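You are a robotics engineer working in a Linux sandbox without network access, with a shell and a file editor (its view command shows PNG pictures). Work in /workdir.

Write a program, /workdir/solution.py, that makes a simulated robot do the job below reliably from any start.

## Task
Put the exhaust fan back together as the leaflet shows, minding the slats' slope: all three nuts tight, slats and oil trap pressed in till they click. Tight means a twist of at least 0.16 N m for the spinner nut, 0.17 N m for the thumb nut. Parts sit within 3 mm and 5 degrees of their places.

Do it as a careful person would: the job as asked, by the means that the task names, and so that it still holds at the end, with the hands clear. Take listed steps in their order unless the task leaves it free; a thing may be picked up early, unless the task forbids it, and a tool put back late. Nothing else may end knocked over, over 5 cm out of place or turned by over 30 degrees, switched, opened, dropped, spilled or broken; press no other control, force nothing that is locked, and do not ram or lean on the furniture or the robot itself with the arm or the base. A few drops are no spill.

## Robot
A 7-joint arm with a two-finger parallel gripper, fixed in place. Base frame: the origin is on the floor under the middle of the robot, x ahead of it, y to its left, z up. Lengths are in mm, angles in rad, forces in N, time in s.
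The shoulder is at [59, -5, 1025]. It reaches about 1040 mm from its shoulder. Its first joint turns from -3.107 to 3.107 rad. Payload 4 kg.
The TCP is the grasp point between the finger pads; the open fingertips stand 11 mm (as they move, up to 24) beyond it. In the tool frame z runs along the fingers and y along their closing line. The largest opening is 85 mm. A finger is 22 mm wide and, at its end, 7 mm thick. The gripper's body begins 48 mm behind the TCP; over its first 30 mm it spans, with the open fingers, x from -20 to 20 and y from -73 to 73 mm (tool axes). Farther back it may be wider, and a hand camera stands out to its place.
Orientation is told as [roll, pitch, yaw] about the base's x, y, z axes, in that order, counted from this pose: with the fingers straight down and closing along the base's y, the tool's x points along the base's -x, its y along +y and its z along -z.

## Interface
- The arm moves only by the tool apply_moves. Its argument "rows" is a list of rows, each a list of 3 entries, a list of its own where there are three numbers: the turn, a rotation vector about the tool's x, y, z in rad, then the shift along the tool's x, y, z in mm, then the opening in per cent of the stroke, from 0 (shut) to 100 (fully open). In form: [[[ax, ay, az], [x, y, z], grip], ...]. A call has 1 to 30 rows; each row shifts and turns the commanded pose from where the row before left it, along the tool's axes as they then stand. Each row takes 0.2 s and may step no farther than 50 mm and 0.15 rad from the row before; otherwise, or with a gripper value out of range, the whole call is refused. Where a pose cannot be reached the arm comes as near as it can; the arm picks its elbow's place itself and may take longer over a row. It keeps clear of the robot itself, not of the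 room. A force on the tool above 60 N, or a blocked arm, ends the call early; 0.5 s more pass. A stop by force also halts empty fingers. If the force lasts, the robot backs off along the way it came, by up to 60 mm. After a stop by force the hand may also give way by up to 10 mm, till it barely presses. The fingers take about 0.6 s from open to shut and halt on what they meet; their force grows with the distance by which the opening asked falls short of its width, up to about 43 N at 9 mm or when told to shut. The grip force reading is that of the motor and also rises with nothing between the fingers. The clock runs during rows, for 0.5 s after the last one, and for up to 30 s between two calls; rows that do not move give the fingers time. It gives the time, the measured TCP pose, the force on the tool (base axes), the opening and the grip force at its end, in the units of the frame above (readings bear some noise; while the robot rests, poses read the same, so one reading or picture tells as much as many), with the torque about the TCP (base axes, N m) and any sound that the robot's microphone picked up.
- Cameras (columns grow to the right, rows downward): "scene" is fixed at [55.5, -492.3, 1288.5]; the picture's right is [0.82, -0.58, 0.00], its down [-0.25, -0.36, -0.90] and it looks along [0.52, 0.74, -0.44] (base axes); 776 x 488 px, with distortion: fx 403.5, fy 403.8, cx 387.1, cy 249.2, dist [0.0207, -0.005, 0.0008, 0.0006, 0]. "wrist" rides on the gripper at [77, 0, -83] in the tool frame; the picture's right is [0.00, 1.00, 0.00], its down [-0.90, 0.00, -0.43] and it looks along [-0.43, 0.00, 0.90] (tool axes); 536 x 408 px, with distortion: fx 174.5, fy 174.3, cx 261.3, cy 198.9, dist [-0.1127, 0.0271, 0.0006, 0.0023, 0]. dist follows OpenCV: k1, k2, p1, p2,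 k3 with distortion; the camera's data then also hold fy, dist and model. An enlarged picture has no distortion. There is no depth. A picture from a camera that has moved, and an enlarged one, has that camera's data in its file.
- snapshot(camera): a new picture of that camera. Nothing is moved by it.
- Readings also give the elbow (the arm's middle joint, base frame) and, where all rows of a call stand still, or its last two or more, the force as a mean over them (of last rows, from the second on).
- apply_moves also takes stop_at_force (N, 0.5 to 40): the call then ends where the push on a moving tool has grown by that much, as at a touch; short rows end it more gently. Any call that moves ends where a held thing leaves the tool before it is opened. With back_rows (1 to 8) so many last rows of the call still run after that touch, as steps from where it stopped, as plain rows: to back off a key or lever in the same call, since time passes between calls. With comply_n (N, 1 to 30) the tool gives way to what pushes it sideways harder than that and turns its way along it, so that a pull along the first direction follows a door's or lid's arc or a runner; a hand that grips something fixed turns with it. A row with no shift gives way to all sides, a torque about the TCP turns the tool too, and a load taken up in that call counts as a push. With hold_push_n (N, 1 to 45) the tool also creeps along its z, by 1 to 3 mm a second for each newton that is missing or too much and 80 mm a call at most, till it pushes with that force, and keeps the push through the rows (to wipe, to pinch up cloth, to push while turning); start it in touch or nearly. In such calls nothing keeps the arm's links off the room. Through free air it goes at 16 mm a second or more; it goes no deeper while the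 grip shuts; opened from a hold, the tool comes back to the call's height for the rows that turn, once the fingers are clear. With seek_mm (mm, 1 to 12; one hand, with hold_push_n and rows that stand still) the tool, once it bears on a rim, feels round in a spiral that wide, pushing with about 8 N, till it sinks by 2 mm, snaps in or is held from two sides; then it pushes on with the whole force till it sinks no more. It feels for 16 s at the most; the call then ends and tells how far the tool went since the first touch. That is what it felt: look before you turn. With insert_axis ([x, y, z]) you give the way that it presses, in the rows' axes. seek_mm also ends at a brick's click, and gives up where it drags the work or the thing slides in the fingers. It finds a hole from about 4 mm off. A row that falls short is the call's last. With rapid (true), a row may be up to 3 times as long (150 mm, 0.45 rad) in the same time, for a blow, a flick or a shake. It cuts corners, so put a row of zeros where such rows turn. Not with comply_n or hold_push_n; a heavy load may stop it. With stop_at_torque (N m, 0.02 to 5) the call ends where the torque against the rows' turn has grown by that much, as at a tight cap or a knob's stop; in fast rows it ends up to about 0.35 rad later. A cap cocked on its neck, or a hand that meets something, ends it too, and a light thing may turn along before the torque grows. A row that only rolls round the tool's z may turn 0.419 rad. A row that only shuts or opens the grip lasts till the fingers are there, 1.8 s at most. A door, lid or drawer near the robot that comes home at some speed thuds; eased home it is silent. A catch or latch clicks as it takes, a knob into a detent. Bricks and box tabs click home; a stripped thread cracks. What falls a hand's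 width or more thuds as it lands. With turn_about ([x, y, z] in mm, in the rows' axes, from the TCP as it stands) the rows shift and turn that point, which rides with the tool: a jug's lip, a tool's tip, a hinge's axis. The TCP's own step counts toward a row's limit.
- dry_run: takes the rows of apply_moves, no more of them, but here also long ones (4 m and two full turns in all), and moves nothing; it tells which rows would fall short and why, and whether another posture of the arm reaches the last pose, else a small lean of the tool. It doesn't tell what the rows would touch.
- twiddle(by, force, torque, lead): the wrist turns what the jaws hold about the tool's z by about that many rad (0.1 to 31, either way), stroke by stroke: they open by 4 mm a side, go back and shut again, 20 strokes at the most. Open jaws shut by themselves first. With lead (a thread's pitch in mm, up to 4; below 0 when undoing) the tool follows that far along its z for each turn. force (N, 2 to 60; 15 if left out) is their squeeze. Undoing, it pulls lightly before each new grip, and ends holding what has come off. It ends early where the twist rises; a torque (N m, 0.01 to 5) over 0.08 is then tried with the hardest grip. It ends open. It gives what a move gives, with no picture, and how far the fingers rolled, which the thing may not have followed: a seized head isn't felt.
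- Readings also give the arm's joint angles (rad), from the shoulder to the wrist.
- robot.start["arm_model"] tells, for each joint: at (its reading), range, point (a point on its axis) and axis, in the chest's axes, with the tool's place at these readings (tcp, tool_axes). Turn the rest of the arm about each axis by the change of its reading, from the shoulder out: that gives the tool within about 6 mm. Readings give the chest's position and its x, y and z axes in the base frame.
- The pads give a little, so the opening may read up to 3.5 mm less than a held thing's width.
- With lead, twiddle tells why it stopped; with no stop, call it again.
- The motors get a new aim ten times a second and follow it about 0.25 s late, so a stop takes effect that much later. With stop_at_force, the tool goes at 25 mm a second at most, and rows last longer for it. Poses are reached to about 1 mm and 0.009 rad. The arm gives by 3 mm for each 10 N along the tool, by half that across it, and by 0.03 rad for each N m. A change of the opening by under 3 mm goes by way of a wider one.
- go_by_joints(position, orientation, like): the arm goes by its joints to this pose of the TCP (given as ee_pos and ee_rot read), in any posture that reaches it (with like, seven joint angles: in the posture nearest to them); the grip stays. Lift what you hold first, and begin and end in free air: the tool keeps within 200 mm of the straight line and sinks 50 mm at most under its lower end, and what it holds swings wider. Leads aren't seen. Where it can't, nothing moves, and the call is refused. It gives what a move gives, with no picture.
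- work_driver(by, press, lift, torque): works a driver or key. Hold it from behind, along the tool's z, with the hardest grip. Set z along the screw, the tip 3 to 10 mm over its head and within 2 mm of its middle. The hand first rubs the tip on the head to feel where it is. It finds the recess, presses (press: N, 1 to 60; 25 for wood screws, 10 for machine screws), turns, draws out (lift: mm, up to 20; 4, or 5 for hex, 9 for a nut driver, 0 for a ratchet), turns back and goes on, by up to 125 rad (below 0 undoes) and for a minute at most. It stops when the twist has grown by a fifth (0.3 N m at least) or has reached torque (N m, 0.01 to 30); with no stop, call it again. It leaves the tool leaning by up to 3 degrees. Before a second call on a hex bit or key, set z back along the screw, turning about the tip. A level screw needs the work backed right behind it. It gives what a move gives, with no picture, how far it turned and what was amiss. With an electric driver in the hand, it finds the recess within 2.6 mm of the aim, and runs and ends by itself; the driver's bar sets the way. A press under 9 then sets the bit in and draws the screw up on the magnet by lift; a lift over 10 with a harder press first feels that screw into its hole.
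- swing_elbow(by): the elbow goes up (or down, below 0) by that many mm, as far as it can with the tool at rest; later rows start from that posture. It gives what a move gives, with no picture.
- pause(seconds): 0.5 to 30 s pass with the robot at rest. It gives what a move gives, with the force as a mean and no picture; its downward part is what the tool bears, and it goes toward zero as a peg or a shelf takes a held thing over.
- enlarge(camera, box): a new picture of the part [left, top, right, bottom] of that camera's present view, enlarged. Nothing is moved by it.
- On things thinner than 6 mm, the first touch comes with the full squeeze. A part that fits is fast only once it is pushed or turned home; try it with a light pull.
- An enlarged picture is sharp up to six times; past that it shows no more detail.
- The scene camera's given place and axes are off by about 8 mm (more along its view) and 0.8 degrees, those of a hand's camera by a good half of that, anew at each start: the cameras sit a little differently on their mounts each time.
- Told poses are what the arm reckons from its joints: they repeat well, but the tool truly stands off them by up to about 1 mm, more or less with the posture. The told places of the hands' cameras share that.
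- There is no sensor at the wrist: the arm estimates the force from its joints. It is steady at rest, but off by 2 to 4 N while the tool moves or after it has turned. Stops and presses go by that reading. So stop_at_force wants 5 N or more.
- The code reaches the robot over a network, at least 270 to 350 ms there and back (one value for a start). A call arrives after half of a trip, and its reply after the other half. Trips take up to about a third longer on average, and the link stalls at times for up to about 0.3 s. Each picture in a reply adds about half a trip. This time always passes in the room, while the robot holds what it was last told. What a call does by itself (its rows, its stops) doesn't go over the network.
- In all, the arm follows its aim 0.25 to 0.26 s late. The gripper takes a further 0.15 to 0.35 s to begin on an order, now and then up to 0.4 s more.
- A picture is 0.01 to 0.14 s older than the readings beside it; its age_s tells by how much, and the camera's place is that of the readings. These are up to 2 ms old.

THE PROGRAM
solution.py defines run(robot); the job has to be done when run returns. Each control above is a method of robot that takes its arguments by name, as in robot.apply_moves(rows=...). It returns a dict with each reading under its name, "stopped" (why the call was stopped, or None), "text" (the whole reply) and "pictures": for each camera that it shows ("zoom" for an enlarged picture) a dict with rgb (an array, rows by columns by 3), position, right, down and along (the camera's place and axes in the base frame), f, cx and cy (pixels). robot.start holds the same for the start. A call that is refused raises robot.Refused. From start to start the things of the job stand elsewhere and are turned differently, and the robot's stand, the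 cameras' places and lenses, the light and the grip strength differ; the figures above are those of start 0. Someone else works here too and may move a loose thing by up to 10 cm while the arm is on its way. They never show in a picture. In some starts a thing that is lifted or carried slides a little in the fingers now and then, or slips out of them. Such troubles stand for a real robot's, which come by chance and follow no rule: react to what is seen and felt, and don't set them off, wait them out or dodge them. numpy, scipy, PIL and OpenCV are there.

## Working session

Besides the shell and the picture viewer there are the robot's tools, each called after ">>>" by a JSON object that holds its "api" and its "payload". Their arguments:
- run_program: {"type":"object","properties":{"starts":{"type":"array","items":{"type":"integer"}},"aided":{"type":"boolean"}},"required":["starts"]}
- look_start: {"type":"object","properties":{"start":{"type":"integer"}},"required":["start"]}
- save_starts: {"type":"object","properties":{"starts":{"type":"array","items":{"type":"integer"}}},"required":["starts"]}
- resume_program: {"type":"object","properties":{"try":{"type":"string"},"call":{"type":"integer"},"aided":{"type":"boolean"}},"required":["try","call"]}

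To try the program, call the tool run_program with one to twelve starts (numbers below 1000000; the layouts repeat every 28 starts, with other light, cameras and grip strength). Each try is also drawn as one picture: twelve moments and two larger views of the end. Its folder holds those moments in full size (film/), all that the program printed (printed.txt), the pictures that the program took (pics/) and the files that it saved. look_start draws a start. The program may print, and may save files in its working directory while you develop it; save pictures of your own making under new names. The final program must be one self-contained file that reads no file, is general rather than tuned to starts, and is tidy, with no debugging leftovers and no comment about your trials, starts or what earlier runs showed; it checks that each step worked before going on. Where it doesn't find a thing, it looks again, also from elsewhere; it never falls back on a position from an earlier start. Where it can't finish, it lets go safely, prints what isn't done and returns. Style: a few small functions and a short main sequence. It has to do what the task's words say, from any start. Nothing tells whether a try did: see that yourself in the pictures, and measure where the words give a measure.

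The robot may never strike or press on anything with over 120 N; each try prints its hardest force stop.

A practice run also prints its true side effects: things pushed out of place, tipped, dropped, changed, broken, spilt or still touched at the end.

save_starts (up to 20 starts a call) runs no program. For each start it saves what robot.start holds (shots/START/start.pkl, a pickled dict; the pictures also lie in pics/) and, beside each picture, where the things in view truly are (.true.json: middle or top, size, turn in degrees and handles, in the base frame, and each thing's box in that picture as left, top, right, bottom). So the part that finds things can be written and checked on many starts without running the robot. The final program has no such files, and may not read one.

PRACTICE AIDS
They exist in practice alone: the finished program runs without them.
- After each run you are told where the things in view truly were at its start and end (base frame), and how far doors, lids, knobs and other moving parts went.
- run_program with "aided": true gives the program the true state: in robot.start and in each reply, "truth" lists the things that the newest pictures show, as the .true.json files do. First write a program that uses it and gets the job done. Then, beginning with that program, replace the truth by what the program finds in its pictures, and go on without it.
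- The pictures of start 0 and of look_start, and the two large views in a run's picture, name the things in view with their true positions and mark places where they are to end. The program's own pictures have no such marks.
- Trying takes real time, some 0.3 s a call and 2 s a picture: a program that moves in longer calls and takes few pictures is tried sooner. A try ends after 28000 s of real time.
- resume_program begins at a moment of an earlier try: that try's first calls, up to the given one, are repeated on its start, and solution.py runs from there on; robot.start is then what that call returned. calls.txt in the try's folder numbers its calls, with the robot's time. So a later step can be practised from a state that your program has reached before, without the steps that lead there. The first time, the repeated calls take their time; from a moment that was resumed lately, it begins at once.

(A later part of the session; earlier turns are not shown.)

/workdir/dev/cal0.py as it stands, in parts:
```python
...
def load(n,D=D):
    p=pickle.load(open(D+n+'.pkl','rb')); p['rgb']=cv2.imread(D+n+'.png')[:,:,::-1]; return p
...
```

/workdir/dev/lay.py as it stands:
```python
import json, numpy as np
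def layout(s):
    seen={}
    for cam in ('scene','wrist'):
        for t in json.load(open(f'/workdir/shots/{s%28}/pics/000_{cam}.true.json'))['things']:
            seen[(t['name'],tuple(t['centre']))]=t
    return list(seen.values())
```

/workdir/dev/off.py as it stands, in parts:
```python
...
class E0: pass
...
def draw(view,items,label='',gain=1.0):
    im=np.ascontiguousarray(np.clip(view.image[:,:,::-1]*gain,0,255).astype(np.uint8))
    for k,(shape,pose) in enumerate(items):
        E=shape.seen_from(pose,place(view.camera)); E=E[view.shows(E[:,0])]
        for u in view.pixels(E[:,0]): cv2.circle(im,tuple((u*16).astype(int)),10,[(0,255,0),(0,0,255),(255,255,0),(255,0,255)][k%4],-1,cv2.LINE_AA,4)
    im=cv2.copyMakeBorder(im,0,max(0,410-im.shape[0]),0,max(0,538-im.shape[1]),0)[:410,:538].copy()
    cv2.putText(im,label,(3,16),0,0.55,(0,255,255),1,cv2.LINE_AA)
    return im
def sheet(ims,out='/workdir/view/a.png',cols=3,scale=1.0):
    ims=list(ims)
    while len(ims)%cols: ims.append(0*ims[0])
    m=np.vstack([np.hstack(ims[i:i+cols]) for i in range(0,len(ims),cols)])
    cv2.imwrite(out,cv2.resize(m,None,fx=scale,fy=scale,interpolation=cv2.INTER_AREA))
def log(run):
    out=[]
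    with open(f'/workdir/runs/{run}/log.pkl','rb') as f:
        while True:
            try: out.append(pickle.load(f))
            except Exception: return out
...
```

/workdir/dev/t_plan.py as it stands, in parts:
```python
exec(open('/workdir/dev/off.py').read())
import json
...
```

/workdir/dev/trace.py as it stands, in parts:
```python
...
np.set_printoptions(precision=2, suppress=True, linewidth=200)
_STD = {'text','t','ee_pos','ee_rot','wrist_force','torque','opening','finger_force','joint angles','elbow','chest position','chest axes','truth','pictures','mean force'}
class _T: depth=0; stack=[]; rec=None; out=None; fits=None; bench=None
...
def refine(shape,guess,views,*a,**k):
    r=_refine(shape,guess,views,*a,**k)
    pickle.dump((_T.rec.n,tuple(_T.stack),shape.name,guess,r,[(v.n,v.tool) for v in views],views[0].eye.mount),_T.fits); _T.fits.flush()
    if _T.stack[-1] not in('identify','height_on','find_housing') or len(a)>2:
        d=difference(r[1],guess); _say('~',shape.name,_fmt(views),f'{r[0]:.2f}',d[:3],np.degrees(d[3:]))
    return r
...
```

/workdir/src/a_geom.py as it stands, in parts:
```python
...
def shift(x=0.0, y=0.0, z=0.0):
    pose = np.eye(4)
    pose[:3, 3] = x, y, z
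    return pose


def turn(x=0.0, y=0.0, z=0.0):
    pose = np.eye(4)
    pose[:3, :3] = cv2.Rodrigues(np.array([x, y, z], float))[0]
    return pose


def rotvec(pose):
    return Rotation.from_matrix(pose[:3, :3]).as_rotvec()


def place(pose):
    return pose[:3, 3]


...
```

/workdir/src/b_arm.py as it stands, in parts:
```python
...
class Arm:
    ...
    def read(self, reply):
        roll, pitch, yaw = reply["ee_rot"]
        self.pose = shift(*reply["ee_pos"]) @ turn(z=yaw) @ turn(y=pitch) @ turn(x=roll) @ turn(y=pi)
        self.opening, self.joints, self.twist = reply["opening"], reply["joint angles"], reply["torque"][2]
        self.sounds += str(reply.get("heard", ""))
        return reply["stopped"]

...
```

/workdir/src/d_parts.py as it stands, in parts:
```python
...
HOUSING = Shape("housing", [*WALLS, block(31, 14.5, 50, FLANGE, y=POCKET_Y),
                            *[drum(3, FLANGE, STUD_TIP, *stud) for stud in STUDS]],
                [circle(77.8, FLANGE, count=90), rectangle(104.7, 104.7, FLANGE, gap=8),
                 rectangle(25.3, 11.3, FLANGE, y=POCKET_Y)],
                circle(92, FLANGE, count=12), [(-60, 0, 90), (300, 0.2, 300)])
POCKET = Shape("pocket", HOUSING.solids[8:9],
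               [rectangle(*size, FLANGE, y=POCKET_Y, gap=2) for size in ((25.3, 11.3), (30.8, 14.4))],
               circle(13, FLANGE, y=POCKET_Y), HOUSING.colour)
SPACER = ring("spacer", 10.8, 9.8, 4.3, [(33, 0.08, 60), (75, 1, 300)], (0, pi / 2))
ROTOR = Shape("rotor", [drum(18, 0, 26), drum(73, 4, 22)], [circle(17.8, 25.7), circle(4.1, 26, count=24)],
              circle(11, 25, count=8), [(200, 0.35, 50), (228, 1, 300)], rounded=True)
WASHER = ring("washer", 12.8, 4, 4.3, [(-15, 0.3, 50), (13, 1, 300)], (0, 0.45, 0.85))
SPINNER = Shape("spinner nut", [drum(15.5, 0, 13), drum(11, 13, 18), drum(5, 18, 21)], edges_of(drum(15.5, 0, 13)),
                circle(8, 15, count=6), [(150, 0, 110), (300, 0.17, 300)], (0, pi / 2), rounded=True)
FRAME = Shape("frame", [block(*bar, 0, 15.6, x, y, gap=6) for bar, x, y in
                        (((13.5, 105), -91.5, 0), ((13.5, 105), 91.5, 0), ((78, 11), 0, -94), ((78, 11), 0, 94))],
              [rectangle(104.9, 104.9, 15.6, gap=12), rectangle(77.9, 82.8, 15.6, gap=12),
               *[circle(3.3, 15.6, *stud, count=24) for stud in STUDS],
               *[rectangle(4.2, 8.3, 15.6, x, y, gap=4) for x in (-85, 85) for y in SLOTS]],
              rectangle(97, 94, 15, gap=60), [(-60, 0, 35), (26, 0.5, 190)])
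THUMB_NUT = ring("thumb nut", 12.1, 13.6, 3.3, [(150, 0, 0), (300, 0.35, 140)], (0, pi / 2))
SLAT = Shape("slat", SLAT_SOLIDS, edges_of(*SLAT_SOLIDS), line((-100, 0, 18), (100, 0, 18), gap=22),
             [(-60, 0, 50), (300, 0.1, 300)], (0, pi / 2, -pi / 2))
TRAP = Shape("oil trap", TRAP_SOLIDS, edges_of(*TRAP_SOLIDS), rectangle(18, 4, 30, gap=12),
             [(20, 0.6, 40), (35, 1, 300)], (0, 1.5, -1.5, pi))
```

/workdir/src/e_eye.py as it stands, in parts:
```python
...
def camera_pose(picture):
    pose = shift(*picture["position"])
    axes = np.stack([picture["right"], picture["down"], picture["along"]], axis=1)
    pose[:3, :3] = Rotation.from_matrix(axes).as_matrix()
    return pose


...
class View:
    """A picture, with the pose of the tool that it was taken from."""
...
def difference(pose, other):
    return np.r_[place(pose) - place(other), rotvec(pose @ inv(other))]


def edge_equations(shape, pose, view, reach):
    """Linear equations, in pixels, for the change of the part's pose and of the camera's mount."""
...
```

```bash
cd /workdir && sed -n 1,175p runs/016_start8/trace.txt | cut -c1-190
```

```text
   0    0.0 > find_housing 
   1    6.9   . apply 30  [577.1, 78.8, 1130.6] F [-1.6, -4.3, 2.1] Tz -0.27 op 85.1 
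   2    8.1   . apply 2  [577.0, 78.7, 1130.6] F [-1.67, -3.9, 1.54] Tz -0.24 op 85.1 
   4   12.8   . apply 15  [654.2, 258.2, 955.1] F [-1.2, -3.27, 1.02] Tz -0.3 op 85.1 
   6   16.6   . apply 12  [694.4, 108.8, 1014.7] F [-2.26, -2.4, 1.57] Tz -0.53 op 85.1 
   8   21.0   . apply 15  [648.7, -15.1, 976.2] F [-0.28, -3.02, 2.05] Tz -0.21 op 85.1 
  10   24.8   . apply 12  [599.1, 241.1, 975.7] F [-1.49, -4.04, 1.31] Tz -0.07 op 85.1 
  12   29.4   . apply 16  [707.7, -10.9, 956.2] F [-1.52, -2.62, 2.0] Tz -0.19 op 85.1 
  14   33.4   . apply 12  [687.3, 141.9, 1014.7] F [-0.22, -2.86, -0.48] Tz -0.18 op 85.1 
  15   33.4   ~ housing [v5 v7 v9 v11 v13 v15] 0.98 [-0.17 -0.78 -2.51] [ 0.    0.   -0.56]
  15   33.4   ~ housing [v5 v7 v9 v11 v13 v15] 0.98 [-0.02  0.    0.03] [0. 0. 0.]
  15   33.4 > install  spacer
  15   33.4   > fetch  spacer
  15   33.4     > locate  spacer
  15   33.4       > survey 
  16   38.2         . apply 15  [624.1, 506.7, 1056.4] F [-0.94, -3.32, 0.96] Tz -0.23 op 85.1 
  18   41.4         . apply 9  [696.6, 333.4, 1064.9] F [-1.29, -4.25, 1.39] Tz -0.2 op 85.1 
  20   44.7         . apply 9  [732.5, 132.3, 1064.9] F [-1.63, -3.88, 1.62] Tz -0.21 op 85.1 
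  22   47.9         . apply 9  [774.6, -68.5, 1065.5] F [-0.99, -3.75, 0.99] Tz -0.24 op 85.1 
  24   51.1         . apply 9  [774.0, -255.0, 1058.2] F [-0.67, -3.9, 0.27] Tz -0.14 op 85.1 
  26   54.5         . apply 10  [558.2, -304.7, 1073.7] F [-0.28, -2.71, 0.97] Tz -0.22 op 85.1 
  28   57.7         . apply 9  [508.2, -107.1, 1074.0] F [-2.29, -4.03, 0.71] Tz -0.31 op 85.1 
  30   60.9         . apply 9  [463.7, 79.2, 1074.4] F [-0.65, -3.98, 0.97] Tz -0.43 op 85.1 
  32   64.1         . apply 9  [432.5, 270.2, 1074.6] F [-1.44, -4.31, 1.1] Tz -0.39 op 85.1 
  34   67.3         . apply 9  [405.5, 470.5, 1073.8] F [-1.47, -3.24, 0.45] Tz -0.16 op 85.1 
  35   67.3       < survey None cpu16
  35   67.3         loose spacer [[0.86 <472.32 377.09 742.35 y0.0 l0.0>] [0.42 <554.36 169.31 753.15 y112.5 l90.0>] [0.41 <946.51 -88.51 753.15 y-135.0 l90.0>]]
  35   67.3         loose rotor [[0.83 <700.46 -120.19 742.35 y0.0 l0.0>] [0.51 <661.36 -119.72 742.35 y0.0 l0.0>] [0.36 <702.17 -168.28 742.35 y0.0 l0.0>]]
  35   67.3         loose washer [[0.78 <438.22 218.57 742.35 y0.0 l0.0>]]
  35   67.3         loose spinner nut [[0.83 <706.57 -354.07 742.35 y0.0 l0.0>] [0.59 <447.51 497.51 757.85 y83.1 l90.0>] [0.47 <449.36 -49.81 742.35 y0.0 l0.0>]]
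  35   67.3         loose frame [[0.37 <648.34 390.50 742.35 y-87.0 l0.0>]]
  35   67.3         loose thumb nut [[0.59 <505.07 582.58 742.35 y0.0 l0.0>] [0.56 <1054.35 -174.41 742.35 y0.0 l0.0>] [0.55 <436.62 88.92 742.35 y0.0 l0.0>] [0.35 <1054.15 -208.23 754.45 y-
  35   67.3         loose slat [[0.70 <525.72 -159.41 742.35 y90.0 l0.0>] [0.64 <601.07 -159.47 742.35 y-90.0 l0.0>] [0.64 <563.14 -158.48 742.35 y90.0 l0.0>] [0.62 <429.81 -212.04 742.35 y9
  35   67.3         loose oil trap [[0.79 <645.25 -305.00 742.35 y0.0 l0.0>] [0.45 <632.02 -326.39 785.85 y-176.5 l0.0>]]
  35   67.3       > inspect  spacer <472.32 377.09 742.35 y0.0 l0.0>
  36   86.8         . apply 11  [488.3, 259.5, 931.6] F [-0.66, -2.79, 1.56] Tz -0.07 op 85.1 
  38   90.0         . apply 9  [357.4, 406.8, 930.4] F [-1.09, -3.3, 1.47] Tz -0.18 op 85.1 
  39   90.0         < identify [[0.89 <472.80 375.95 743.67 y10.4 l0.0>]] 
  39   90.0           truth [([472.0, 376.0, 749.0], -41.0, 0)]
  39   90.0       < inspect [<472.80 375.95 743.67 y10.4 l0.0> [v37 v39]] 
  39   90.0     < locate [<472.80 375.95 743.67 y10.4 l0.0> [v37 v39]] cpu17
  39   90.0     < fitting_grip [Grip(w22 lean0.00) <0.00 0.00 33.70 y0.0 l0.0>] 
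  39   90.0     > pick  spacer <472.80 375.95 743.67 y10.4 l0.0> Grip(w22 lean0.00)
  40   95.0       . apply 15  [473.0, 375.9, 809.6] F [-0.54, -2.93, 1.58] Tz -0.55 op 34.3 
  41   95.0       ~ spacer [v41] 0.77 [0.54 0.06 0.63] [-0.   -0.   -0.02]
  41   95.0       ~ spacer [v37 v39 v41] 0.84 [ 0.09  0.06 -0.1 ] [-0. -0. -0.]
  42   98.2       . apply 9 {'_force': 20} [472.6, 376.0, 782.0] F [-0.1, -1.1, 0.14] Tz 0.48 op 34.3 
  43  100.7       . apply 8 {'_force': 15} [473.5, 376.0, 769.5] F [-0.43, -0.25, -0.31] Tz -0.21 op 34.3 
  44  102.6       . apply 3  [473.5, 376.0, 769.5] F [-0.3, 0.05, -0.3] Tz -0.19 op 21.6 
  45  102.6       ~ spacer [v45] 0.67 [-2.33  0.25 -0.02] [-0.    0.09  0.  ]
  45  102.6       ~ spacer [v45] 0.76 [ 0.46  0.01 -0.44] [-0.01  1.33  0.  ]
  46  105.2       . apply 6  [473.3, 376.0, 799.1] F [0.44, 0.61, -0.75] Tz -0.36 op 21.6 
  46  105.2   < fetch <0.00 0.00 33.70 y0.0 l0.0> cpu17
  46  105.2   > insert  spacer <0.00 0.00 33.70 y0.0 l0.0>
  46  105.2     > line_up  spacer <0.00 0.00 33.70 y0.0 l0.0>
  47  110.5       . apply 22  [690.2, 122.5, 862.6] F [1.01, 0.29, -1.43] Tz -0.36 op 21.6 
  47  110.5       > mind_slip  spacer
  48  110.5         ~ spacer [v48] 0.86 [0.02 0.03 0.02] [0.   0.01 0.  ]
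  48  110.5         ~ spacer [v48] 0.89 [ 0.19  0.07 -0.12] [-0.17  0.87  0.  ]
  48  110.5         ~ spacer [v48] 0.89 [ 0.16  0.07 -3.07] [-0.17  0.86  0.  ]
  48  110.5         ~ spacer [v48] 0.28 [-1.54 -0.33  1.46] [-0.01 12.53 -0.03]
  48  110.5       > track  housing
  49  110.5         ~ housing [v49] 0.95 [0.05 0.05 0.09] [-0.    0.    0.06]
  50  113.7       . apply 5  [690.0, 123.4, 852.8] F [0.85, -0.19, -0.75] Tz -0.36 op 21.6 
  51  115.2       . apply 3  [690.1, 123.4, 853.0] F [1.07, 0.22, -1.24] Tz -0.4 op 21.6 
  52  116.6       . apply 3  [689.4, 122.6, 852.9] F [0.99, 0.2, -1.7] Tz -0.34 op 21.6 
  52  116.6     < line_up <689.81 122.92 800.04 y7.6 l0.3> 
  52  116.6       truth [([672.0, 120.0, 795.0], -82.0, 0), ([689.0, 123.0, 842.0], -29.0, 0)]
  53  119.7     . apply 11 {'_force': 10} [689.3, 122.6, 842.0] F [-2.19, -0.96, 3.31] Tz 0.16 op 20.5 
  54  124.7     . apply 21 {'_force': 15} [689.0, 122.1, 799.7] F [-5.81, -1.61, 4.18] Tz -0.05 op 20.5 
  54  124.7   > release 
  55  127.0     . apply 3  [688.9, 122.1, 799.6] F [-0.87, -0.41, -0.79] Tz -0.24 op 32.3 
  56  129.3     . apply 7  [690.3, 123.0, 837.3] F [-2.52, -0.17, -1.67] Tz -0.14 op 32.8 
  56  129.3   > check  spacer <0.00 0.00 33.70 y0.0 l0.0>
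  56  129.3     > track  housing
  57  129.3       ~ housing [v57] 0.97 [0.23 0.16 0.03] [-0. -0. -0.]
  58  129.3     < height_on 0.53 
  58  129.3     truth [([672.0, 120.0, 795.0], -82.0, 0), ([686.0, 122.0, 779.0], -14.0, 0)]
  58  129.3 < install None cpu17
  58  129.3 > install  rotor
  58  129.3   > fetch  rotor
  58  129.3     > locate  rotor
  58  129.3       > inspect  rotor <700.46 -120.19 742.35 y0.0 l0.0>
  59  134.8         . apply 17  [617.6, -204.5, 938.7] F [-1.79, 1.24, -1.88] Tz -0.26 op 32.8 
  61  138.1         . apply 9  [655.0, -10.4, 938.2] F [-1.35, 0.12, -1.66] Tz -0.26 op 32.3 
  62  138.1         < identify [[0.92 <700.69 -119.72 744.07 y-3.6 l0.0>]] 
  62  138.1           truth [([702.0, -121.0, 757.0], -90.0, 0), ([605.0, -160.0, 745.0], -90.0, 0)]
  62  138.1       < inspect [<700.69 -119.72 744.07 y-3.6 l0.0> [v60 v62]] 
  62  138.1     < locate [<700.69 -119.72 744.07 y-3.6 l0.0> [v60 v62]] 
  62  138.1     < fitting_grip [Grip(w36 lean0.00) <0.00 0.00 43.70 y0.0 l0.0>] 
  62  138.1     > pick  rotor <700.69 -119.72 744.07 y-3.6 l0.0> Grip(w36 lean0.00)
  63  142.1       . apply 11  [700.6, -119.4, 823.1] F [-0.9, -0.45, -1.21] Tz -0.01 op 48.4 
  64  142.1       ~ rotor [v64] 0.95 [-0.11 -0.41 -0.74] [ 0. -0.  0.]
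  64  142.1       ~ rotor [v60 v62 v64] 0.94 [ 0.04 -0.13 -0.24] [ 0. -0. -0.]
  65  145.4       . apply 9 {'_force': 20} [700.8, -119.9, 795.4] F [-1.26, 0.52, -0.49] Tz 0.07 op 48.4 
  66  148.0       . apply 9 {'_force': 15} [700.5, -120.4, 782.7] F [2.44, 0.39, 1.4] Tz -0.15 op 48.4 
  67  150.1       . apply 3  [700.5, -120.4, 782.7] F [2.29, 0.49, 0.59] Tz -0.2 op 36.1 
  68  150.1       ~ rotor [v68] 0.85 [-1.78  0.61 -0.01] [ 0.   0.1 -0. ]
  68  150.1       ~ rotor [v68] 0.91 [-0.54  0.    0.97] [-0.03  1.05  0.  ]
  69  152.7       . apply 6  [700.9, -120.5, 812.7] F [2.29, -0.62, -0.91] Tz -0.22 op 36.1 
  69  152.7   < fetch <0.00 0.00 43.70 y0.0 l0.0> 
  69  152.7   > insert  rotor <0.00 0.00 43.70 y0.0 l0.0>
  69  152.7     > line_up  rotor <0.00 0.00 43.70 y0.0 l0.0>
  70  157.3       . apply 19  [689.1, 122.6, 877.9] F [0.69, 0.19, -0.01] Tz -0.04 op 36.1 
  70  157.3       > mind_slip  rotor
  71  157.3         ~ rotor [v71] 0.94 [-0.01  0.01 -0.  ] [ 0.    0.01 -0.  ]
  71  157.3         ~ rotor [v71] 0.94 [-0.38  0.02  0.36] [-0.03 -0.14  0.  ]
  71  157.3         ~ rotor [v71] 0.94 [-0.92  0.   -2.21] [-0.02 -0.58 -0.  ]
  71  157.3         ~ rotor [v71] 0.94 [-1.39 -0.   -4.8 ] [-0.02 -0.94 -0.  ]
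  71  157.3       > track  housing
  72  157.3         ~ housing [v72] 0.91 [-0.15 -0.35  0.03] [-0. -0. -0.]
  73  160.4       . apply 5  [689.3, 122.7, 865.7] F [0.62, 0.24, 0.06] Tz -0.17 op 36.1 
  74  161.8       . apply 3  [688.7, 121.7, 865.9] F [0.99, 1.02, -0.47] Tz -0.16 op 36.1 
  75  163.3       . apply 3  [688.2, 122.6, 866.8] F [1.67, 0.47, -0.22] Tz -0.21 op 36.1 
  75  163.3     < line_up <688.60 122.32 823.06 y8.0 l0.2> 
  75  163.3       truth [([672.0, 120.0, 795.0], -82.0, 0), ([690.0, 123.0, 852.0], -79.0, 0), ([605.0, -160.0, 745.0], -90.0, 0)]
  76  166.4     . apply 11 {'_force': 10} [687.4, 122.3, 854.2] F [-1.1, -1.68, 0.0] Tz 0.1 op 36.1 
  77  170.6     . apply 17 {'_force': 15} [687.2, 122.0, 822.6] F [-7.31, -2.27, 2.88] Tz 0.04 op 36.1 
  77  170.6   > release 
  78  172.9     . apply 3  [687.1, 121.9, 822.7] F [-1.05, 0.37, -0.64] Tz -0.02 op 48.8 
  79  175.2     . apply 7  [689.5, 123.0, 861.5] F [-0.64, 0.51, -3.16] Tz -0.23 op 48.8 
  79  175.2   > check  rotor <0.00 0.00 43.70 y0.0 l0.0>
  79  175.2     > track  housing
  80  175.2       ~ housing [v80] 0.95 [-0.04 -0.03  0.03] [-0.    0.   -0.01]
  81  175.2     < height_on -0.20 
  81  175.2     truth [([672.0, 120.0, 795.0], -82.0, 0), ([688.0, 122.0, 797.0], -79.0, 0), ([605.0, -160.0, 745.0], -90.0, 0)]
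  81  175.2 > install  washer
  81  175.2   > fetch  washer
  81  175.2     > locate  washer
  81  175.2       > inspect  washer <438.22 218.57 742.35 y0.0 l0.0>
  82  179.9         . apply 13  [429.6, 100.7, 926.2] F [-0.64, 1.08, -0.78] Tz -0.08 op 48.8 
  84  183.1         . apply 9  [330.5, 271.6, 927.6] F [-1.46, -0.26, -0.7] Tz -0.05 op 48.8 
  85  183.1         < identify [[0.87 <437.20 218.51 739.04 y-5.7 l0.0>]] 
  85  183.1           truth [([436.0, 218.0, 742.0], -84.0, 0)]
  85  183.1       < inspect [<437.20 218.51 739.04 y-5.7 l0.0> [v83 v85]] 
  85  183.1     < locate [<437.20 218.51 739.04 y-5.7 l0.0> [v83 v85]] 
  85  183.1     < fitting_grip [Grip(w26 lean0.00) <0.00 0.00 69.70 y0.0 l0.0>] 
  85  183.1     > pick  washer <437.20 218.51 739.04 y-5.7 l0.0> Grip(w26 lean0.00)
  86  187.6       . apply 12  [437.2, 218.9, 803.3] F [-1.27, 0.13, -0.16] Tz 0.04 op 38.1 
  87  187.6       ~ washer [v87] 0.83 [ 0.03 -0.16  0.65] [ 0.   -0.   -0.01]
  87  187.6       ~ washer [v83 v85 v87] 0.85 [-0.08 -0.11  0.4 ] [ 0. -0. -0.]
  88  190.8       . apply 9 {'_force': 20} [436.9, 217.7, 776.2] F [0.01, 0.21, -0.75] Tz -0.13 op 38.1 
  89  194.2       . apply 15 {'_force': 8} [437.3, 218.2, 762.9] F [0.2, -0.4, 0.9] Tz -0.01 op 38.1 ["stopped in row 13: the force on the tool changed by as much as was asked; the commanded
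  90  195.7       . apply 3  [437.5, 219.1, 763.9] F [0.73, 0.24, 0.19] Tz 0.02 op 38.1 
  91  197.7       . apply 3  [437.5, 219.1, 764.1] F [0.73, -0.8, 0.64] Tz 0.11 op 24.0 
  92  197.7       ~ washer [v92] 0.62 [-1.77 -0.31 -0.01] [-0.    0.04 -0.  ]
  92  197.7       ~ washer [v92] 0.61 [ 0.36  0.01 -0.47] [-0.06  0.77 -0.  ]
  93  200.3       . apply 6  [437.3, 218.9, 794.4] F [-1.02, -0.98, -1.06] Tz -0.1 op 24.0 
  93  200.3   < fetch <0.00 0.00 69.70 y0.0 l0.0> 
  93  200.3   > insert  washer <0.00 0.00 69.70 y0.0 l0.0>
  93  200.3     > line_up  washer <0.00 0.00 69.70 y0.0 l0.0>
  94  205.0       . apply 19  [689.0, 122.0, 862.3] F [1.09, -1.02, -0.38] Tz -0.05 op 24.0 
  94  205.0       > mind_slip  washer
  95  205.0         ~ washer [v95] 0.82 [-0.03 -0.    0.  ] [ 0.    0.01 -0.  ]
  95  205.0         ~ washer [v95] 0.83 [-0.41 -0.02  0.48] [ 0.1  -0.41  0.  ]
  95  205.0         ~ washer [v95] 0.45 [ 1.62  0.02 -3.98] [-0.03 -7.13  0.  ]
  95  205.0         ~ washer [v95] 0.41 [ 1.16  0.   -6.4 ] [ 0.   -7.73  0.  ]
  95  205.0       > track  housing
  96  205.0         ~ housing [v96] 0.95 [ 0.11  0.13 -0.01] [ 0.    0.   -0.02]
  97  208.0       . apply 5  [689.4, 122.7, 852.2] F [0.96, -0.17, 1.18] Tz 0.04 op 24.0 
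  97  208.0     < line_up <689.41 122.64 834.86 y7.7 l0.3> 
  97  208.0       truth [([672.0, 120.0, 795.0], -82.0, 0), ([688.0, 122.0, 840.0], -105.0, 0)]
  98  211.0     . apply 11 {'_force': 10} [690.2, 123.0, 848.0] F [-2.26, -1.0, 9.09] Tz -0.02 op 24.0 
  99  215.8     . apply 5 {'push_n': 8, 'eek_mm': 3} [686.7, 122.4, 834.3] F [-1.33, -0.98, 6.19] Tz 0.02 op 24.0 ['the tool went since the first touch: [-3.7, -0.9, -13.9]', 'stopped in row
  99  215.8   > release 
 100  217.6     . apply 3  [686.7, 122.4, 834.3] F [-1.2, -1.24, 0.05] Tz -0.01 op 36.3 
 101  219.8     . apply 7  [686.2, 122.1, 873.7] F [-0.72, 1.16, -2.33] Tz -0.02 op 36.3 
 101  219.8   > check  washer <0.00 0.00 69.70 y0.0 l0.0>
 101  219.8     > track  housing
 102  219.8       ~ housing [v102] 0.95 [0.01 0.01 0.03] [ 0.   -0.   -0.01]
 103  219.8     < height_on 0.07 
 103  219.8     truth [([672.0, 120.0, 795.0], -82.0, 0), ([686.0, 123.0, 812.0], -106.0, 0)]
 103  219.8 > install  spinner nut
 103  219.8   > fetch  spinner nut
 103  219.8     > locate  spinner nut
```

```bash
cd /workdir && cat >> dev/off.py <<'E'
SH={s.name:s for s in (HOUSING,POCKET,SPACER,ROTOR,WASHER,SPINNER,FRAME,THUMB_NUT,SLAT,TRAP)}
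def rpose(r):
    roll,pitch,yaw=r['ee_rot']; return shift(*r['ee_pos'])@turn(z=yaw)@turn(y=pitch)@turn(x=roll)@turn(y=pi)
def fits(run):
    out=[]
    with open(f'/workdir/runs/{run}/fits.pkl','rb') as f:
        while True:
            try: out.append(pickle.load(f))
            except Exception: return out
class Run:
    def __init__(s,run):
        s.name=run; s.L=log(run); s.F=fits(run); s.eye=E0()
        f=sorted(glob.glob(f'/workdir/runs/{run}/state*.pkl'),key=lambda f:int(f.split('state')[-1][:-4]))
        s.states={int(x.split('state')[-1][:-4]):pickle.load(open(x,'rb')) for x in f}
        if f: vars(s.eye).update(next(iter(s.states.values()))['eye'])
        else: s.eye.told=s.eye.mount=inv(rpose(s.L[0][2]))@camera_pose(s.L[0][2]['pictures']['wrist']); s.eye.white=np.array([1,1,.92])
    def reply(s,n): return next(s.L[k][2] for k in range(n,-1,-1) if 'ee_pos' in s.L[k][2])
    def view(s,n,screens=()): return View(s.eye,s.L[n][2]['pictures']['zoom'],s.reply(n)['opening'],screens)
    def truth(s,n,name=''): return [t for t in s.L[n][2].get('truth',[]) if name in t['name']]
    def state(s,n): return s.states[max(k for k in s.states if k<=n)]
    def overlay(s,n,which=None,gain=1.0):
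        v=s.view(n); c=[f for f in s.F if any(k==n for k,_ in f[5])]
        if not c or which=='none': return draw(v,[],f'{s.name} {n}',gain)
        f=max(c,key=lambda f:f[4][0]) if which is None else c[which]; v.tool=dict(f[5])[n]
        return draw(v,[(SH[f[2]],f[4][1])],f'{s.name} {n} {f[1][-1]} {f[4][0]:.2f}',gain)
E
cat > dev/ov.py <<'E'
"ov.py run n[:k] n ... [run n ...] [c=cols] [s=scale] [g=gain]"
exec(open('/workdir/dev/off.py').read())
ims=[];o=dict(c=3,s=1,g=1)
for a in sys.argv[1:]:
    if '=' in a: o[a[0]]=float(a[2:])
for a in sys.argv[1:]:
    if '=' in a: continue
    if 'start' in a: R=Run(a); continue
    n,_,k=a.partition(':'); ims.append(R.overlay(int(n),None if k=='' else 'none' if k=='n' else int(k),o['g']))
sheet(ims,cols=min(len(ims),int(o['c'])),scale=o['s'])
E
python3 - <<'E'
exec(open('/workdir/dev/off.py').read())
for run in ('016_start8','016_start9','016_start15'):
    R=Run(run); print(run,difference(inv(R.eye.told)@R.eye.mount,np.eye(4))*[1,1,1,1000,1000,1000])
    for n in range(1,75):
        if R.L[n][0]=='enlarge' and (n<16 or n>38):
            d=inv(rpose(R.reply(n)))@R.view(n).tool; print(n,place(d),rotvec(d)*1000)
E
python3 dev/ov.py 016_start8 41 45:0 48:0 64 68:0 92:0
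```

```text
016_start8 [ 0.77 -0.13  3.59 -2.62  1.41  8.81]
3 [ 2.04 -0.63  0.23] [4.32 1.01 0.14]
5 [ 0.94 -0.89 -0.36] [ 2.63 -1.79 -1.5 ]
7 [ 0.89 -1.16 -0.07] [ 2.39 -1.61 -1.23]
9 [ 1.78 -0.17  0.41] [ 3.45 -0.67 -0.22]
11 [ 1.75 -0.06 -0.02] [ 3.45  1.18 -1.34]
13 [1.07 0.87 0.28] [ 1.86  1.52 -1.43]
15 [0.75 0.04 0.13] [ 1.94  1.79 -1.65]
39 [ 1.69  0.24 -0.  ] [ 2.61  2.12 -0.25]
41 [ 2.17 -0.5  -0.3 ] [ 3.75 -0.69 -0.63]
45 [ 2.06 -0.42  0.04] [ 3.3  -1.   -2.41]
48 [ 2.01 -0.51  0.01] [ 4.62 -0.72 -2.3 ]
49 [ 2.03 -0.61 -0.09] [ 4.62 -0.66 -2.3 ]
57 [ 2.17 -0.65  0.13] [ 3.23 -0.15 -0.58]
58 [ 2.17 -0.65  0.23] [ 3.23 -0.22 -0.59]
60 [ 1.88 -1.12  0.23] [ 2.62 -0.25 -0.23]
62 [ 1.62 -0.48 -0.09] [ 2.97 -1.61 -1.61]
64 [ 1.83 -0.53 -0.19] [ 3.82 -0.58 -1.06]
68 [ 2.13 -0.66  0.19] [ 4.59 -0.1  -0.69]
71 [ 2.15 -0.21  0.13] [ 3.66  0.44 -0.53]
72 [ 2.13 -0.12  0.12] [ 3.67  0.37 -0.49]
016_start9 [-1.13 -0.3  -3.18 -0.75 -7.68 -2.96]
3 [ 1.31 -1.08  0.58] [ 1.73  2.88 -0.53]
5 [ 0.62 -1.27  0.05] [1.54 0.84 0.4 ]
7 [ 0.88 -1.02  0.13] [ 1.01  1.68 -1.42]
9 [ 1.35 -0.51  0.49] [ 0.14  2.86 -0.66]
11 [ 1.46 -0.63  0.05] [ 1.56  3.04 -1.34]
13 [0.82 0.41 0.12] [-1.14  0.11 -0.57]
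15 [1.06 0.11 0.07] [-1.45  1.7   0.16]
39 [ 1.6  -0.39  0.37] [0.72 1.92 0.91]
41 [ 1.48 -0.9  -0.34] [ 1.82  3.23 -0.76]
45 [ 1.53 -0.67  0.27] [ 1.65  3.12 -0.76]
48 [ 1.64 -0.66 -0.05] [ 1.6   1.67 -0.03]
49 [ 1.63 -0.66 -0.06] [ 1.57  1.55 -0.05]
57 [ 1.18 -0.64  0.4 ] [ 0.58  2.62 -0.3 ]
58 [ 1.18 -0.64  0.4 ] [ 0.58  2.62 -0.3 ]
60 [ 1.4  -0.83  0.43] [ 1.62  1.71 -0.43]
62 [ 1.42 -0.81 -0.06] [ 2.24  2.07 -0.69]
64 [ 1.22 -0.93 -0.01] [0.89 2.91 0.42]
68 [ 1.29 -0.8   0.43] [ 0.53  2.2  -0.58]
71 [ 1.83 -0.73  0.13] [ 0.33  3.58 -1.36]
72 [ 1.82 -0.73  0.22] [ 0.34  3.49 -1.35]
016_start15 [ 1.72  2.18 -4.2   4.87  6.69 -2.83]
2 [ 0.67  1.12 -0.41] [ 0.24 -0.8  -1.27]
4 [ 1.04  0.59 -0.2 ] [-1.73  1.05 -0.17]
6 [ 1.06  0.33 -0.22] [0.65 0.89 0.5 ]
8 [0.4  1.21 0.01] [-0.81  0.06  0.82]
10 [ 0.74  1.54 -0.26] [-0.11  0.01 -1.03]
12 [-0.86  0.6  -0.64] [-0.55  0.53  0.43]
14 [-0.36  0.82  0.44] [ 1.39  1.3  -0.42]
40 [ 1.06  1.51 -0.26] [-0.29 -0.73 -0.31]
44 [ 0.85  1.34 -0.09] [0.75 0.13 0.59]
47 [ 0.74  1.61 -0.66] [-0.88 -0.74 -0.33]
48 [ 0.73  1.62 -0.57] [-0.92 -0.85 -0.32]
56 [ 0.75  1.26 -0.15] [-0.72  0.17  1.38]
57 [ 0.75  1.26 -0.05] [-0.72  0.17  1.38]
59 [ 0.85  1.22 -0.29] [-0.3  -0.23 -0.62]
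61 [ 0.7   1.14 -0.07] [-0.98  0.33  0.21]
63 [ 0.95  1.23 -0.6 ] [-0.28  0.71  0.81]
67 [ 1.04  1.32 -0.45] [ 0.66 -0.65 -0.57]
70 [ 0.99  1.51 -0.56] [-0.49 -1.49 -0.81]
71 [ 1.01  1.41 -0.65] [-0.42 -1.45 -0.83]
```

View /workdir/view/a.png

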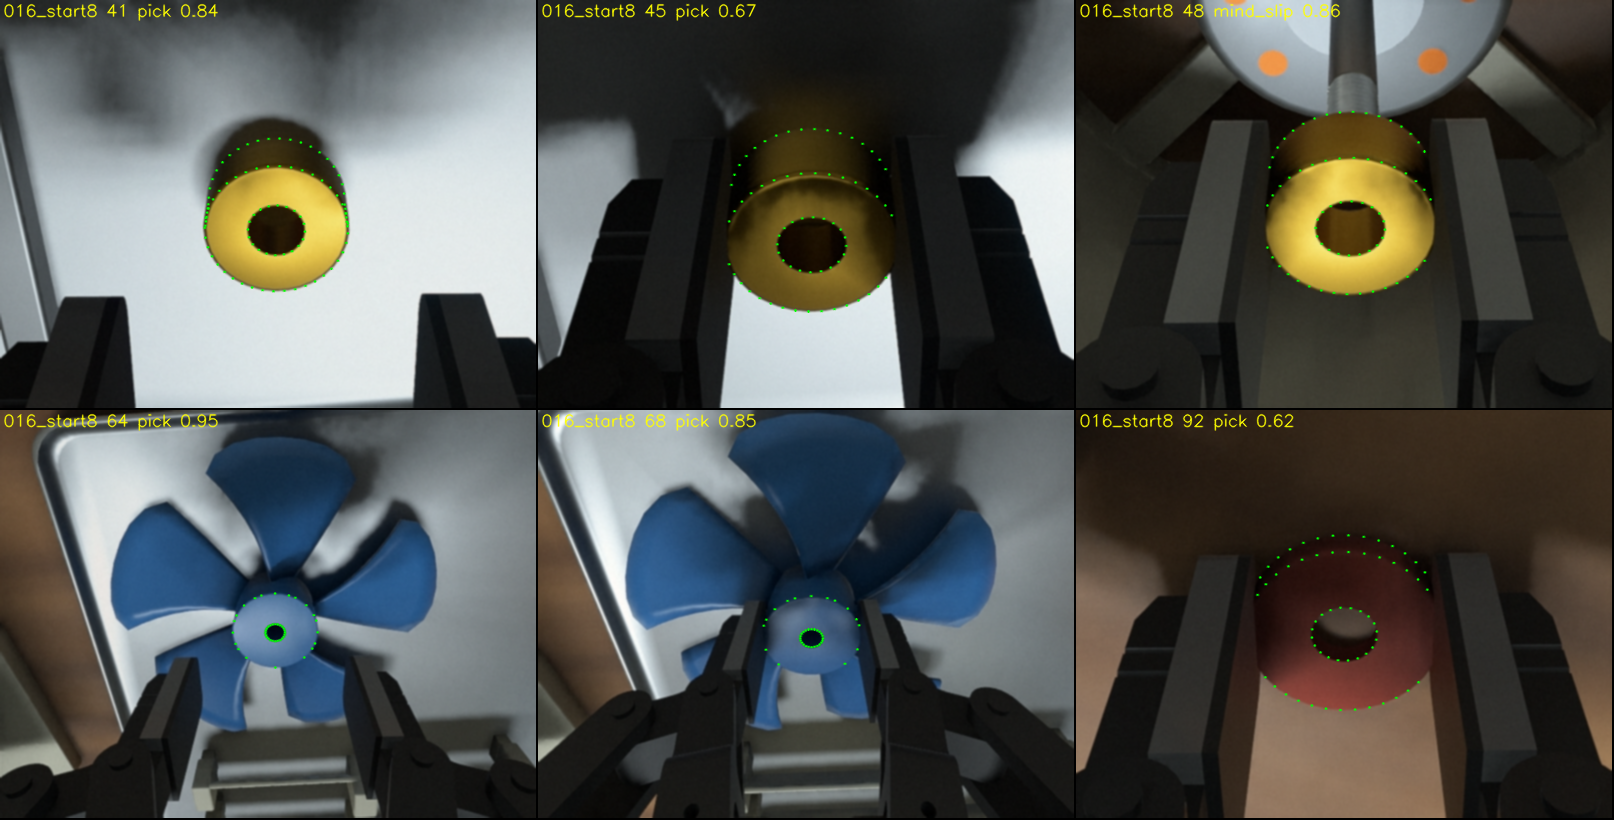

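```bash
cd /workdir && python3 - <<'E'
exec(open('/workdir/dev/off.py').read())
for run in ('016_start8','016_start9','016_start15'):
    R=Run(run); m0=R.eye.mount; H=R.state(20)['fan']
    ns=sorted({n for f in R.F if f[2]=='housing' for n,_ in f[5] if n<100})
    print(run,'base offset',*[ (place(R.view(n).tool)-place(rpose(R.reply(n)))) for n in ns])
    for opt in (0,1):
        R.eye.mount=m0; vs=[R.view(n) for n in ns]
        if opt:
            for v,n in zip(vs,ns): v.tool=rpose(R.reply(n))
        sc,P=refine(HOUSING,H,vs[:6],[9,9,9,0,0,.1],(3,2,1,.5,.5,.3,.3),[5,5,5,.02,.02,.02])
        T=np.concatenate([edge_equations(HOUSING,P,v,.5) for v in vs[:6]])
        D=np.array([difference(refine(HOUSING,P,[v],[3,3,0.01,0,0,.02],(2,1,.5,.3))[1],P) for v in vs])
        print(' opt',opt,round(sc,3),'med px',np.median(abs(T[:,12])).round(3),place(P),difference(inv(R.eye.told)@R.eye.mount,np.eye(4))*[1,1,1,1e3,1e3,1e3]); print('   ',D[:,0],'\n   ',D[:,1],'\n   ',D[:,5]*1000)
print(R.L[0][2]['pictures']['wrist']['position'],R.L[0][2]['pictures']['wrist']['along'],R.L[2][2]['pictures']['zoom']['position'],R.L[2][2]['pictures']['zoom']['along'])
E
```

```text
016_start8 base offset [ 1.02 -0.36  0.8 ] [ 1.35 -0.52 -0.24] [ 1.75  0.52 -0.24] [1.7  0.39 0.2 ] [0.73 1.16 0.33] [-0.05  0.66 -0.37] [1.94 0.87 0.08] [ 2.07  0.93 -0.14] [ 2.1   0.4  -0.12] [ 1.64  0.49 -0.29] [1.99 0.58 0.19]
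 opt 0 0.976 med px 0.121 [686.84 122.19 740.35] [ 0.75 -0.11  3.58 -2.53  1.46  8.75]
    [-0.11  0.18  0.09 -0.05  0.24 -0.41  0.05  0.3   0.14  0.09  0.21] 
    [ 0.02  0.03 -0.07  0.03  0.06 -0.02  0.06  0.22 -0.07 -0.16 -0.03] 
    [-0.1   0.69 -0.64  0.26 -0.34  0.67  1.27  1.1   0.51  0.92  0.59]
 opt 1 0.977 med px 0.112 [686.04 121.71 740.16] [ 0.67 -0.97  3.41 -2.47  0.44  5.63]
    [-0.01  0.07 -0.13 -0.16  0.05  0.17 -0.19 -0.1  -0.33  0.14 -0.15] 
    [-0.18 -0.01  0.07  0.22 -0.06  0.1  -0.34 -0.09  0.08 -0.01 -0.07] 
    [-0.65  0.51  0.48  0.29 -0.45  0.31  0.19  2.17  1.28  1.11  0.9 ]
016_start9 base offset [1.38 0.   0.29] [ 1.25 -0.31 -0.42] [ 1.14  0.95 -0.35] [1.16 1.09 0.1 ] [0.19 0.85 0.32] [-0.15  0.97 -0.43] [1.44 1.01 0.06] [ 1.01  0.89 -0.4 ] [ 1.6   1.13 -0.22] [ 1.2   0.82 -0.06] [1.06 1.13 0.  ]
 opt 0 0.979 med px 0.114 [625.86 209.38 739.94] [-1.13 -0.31 -3.18 -0.79 -7.66 -2.97]
    [ 0.12 -0.13  0.04 -0.01 -0.04 -0.02  0.06 -0.19 -0.02 -0.12 -0.17] 
    [ 0.05 -0.02 -0.2   0.04 -0.01  0.08 -0.02 -0.34 -0.13 -0.13  0.06] 
    [ 0.5  -0.64 -0.67 -0.21  0.87 -0.13 -1.85 -1.16 -1.07 -0.47 -1.29]
 opt 1 0.977 med px 0.114 [624.95 208.95 740.55] [-1.8  -0.74 -3.86  0.51 -6.73 -3.92]
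    [ 0.02  0.05  0.03  0.05 -0.18  0.02  0.16  0.37 -0.22  0.19  0.23] 
    [ 0.07  0.07 -0.15 -0.24  0.01  0.11 -0.12 -0.17 -0.27 -0.03 -0.16] 
    [ 0.59 -1.03 -1.08 -1.02  1.24  0.52 -0.22 -1.33 -2.09  0.88  0.85]
016_start15 base offset [-0.27 -1.03  0.59] [ 0.04 -1.13  0.01] [ 0.7  -1.06  0.03] [ 1.08 -1.31  0.33] [ 0.78 -0.93  0.13] [ 0.91 -0.32 -0.25] [ 1.04 -1.44  0.56] [ 0.99 -1.09  0.14] [ 1.27 -1.18  0.66] [ 1.01 -1.32  0.17] [ 0.85 -1.11  0.21] [ 1.07 -1.34  0.18]
 opt 0 0.98 med px 0.116 [699.83 167.5  739.96] [ 1.72  2.2  -4.2   4.93  6.71 -2.79]
    [-0.33  0.09  0.06  0.07  0.23 -0.25  0.14  0.26  0.33  0.14  0.1  -0.01] 
    [-0.14  0.05  0.09  0.06 -0.01 -0.08  0.02  0.26  0.21  0.03 -0.02  0.1 ] 
    [ 0.85 -0.37 -0.73 -0.22  0.15 -0.27 -1.39 -1.57 -1.22 -1.14 -1.09 -0.57]
 opt 1 0.978 med px 0.114 [699.47 168.36 740.58] [ 2.03  2.36 -5.04  5.94  7.68 -3.09]
    [ 0.11 -0.11 -0.02 -0.16  0.19 -0.08 -0.14  0.03 -0.01 -0.02  0.13 -0.  ] 
    [ 0.14 -0.31  0.09  0.08  0.12 -0.09  0.24  0.13  0.1   0.02 -0.26  0.29] 
    [ 0.48 -0.2   0.16 -1.76  0.28 -0.33 -0.88 -0.08 -1.88 -0.85 -0.8  -0.55]
[ 290.4  276.5 1158.9] [ 0.43 -0.   -0.9 ] [ 643.5   86.6 1219.9] [-0.33 -0.05 -0.94]
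```

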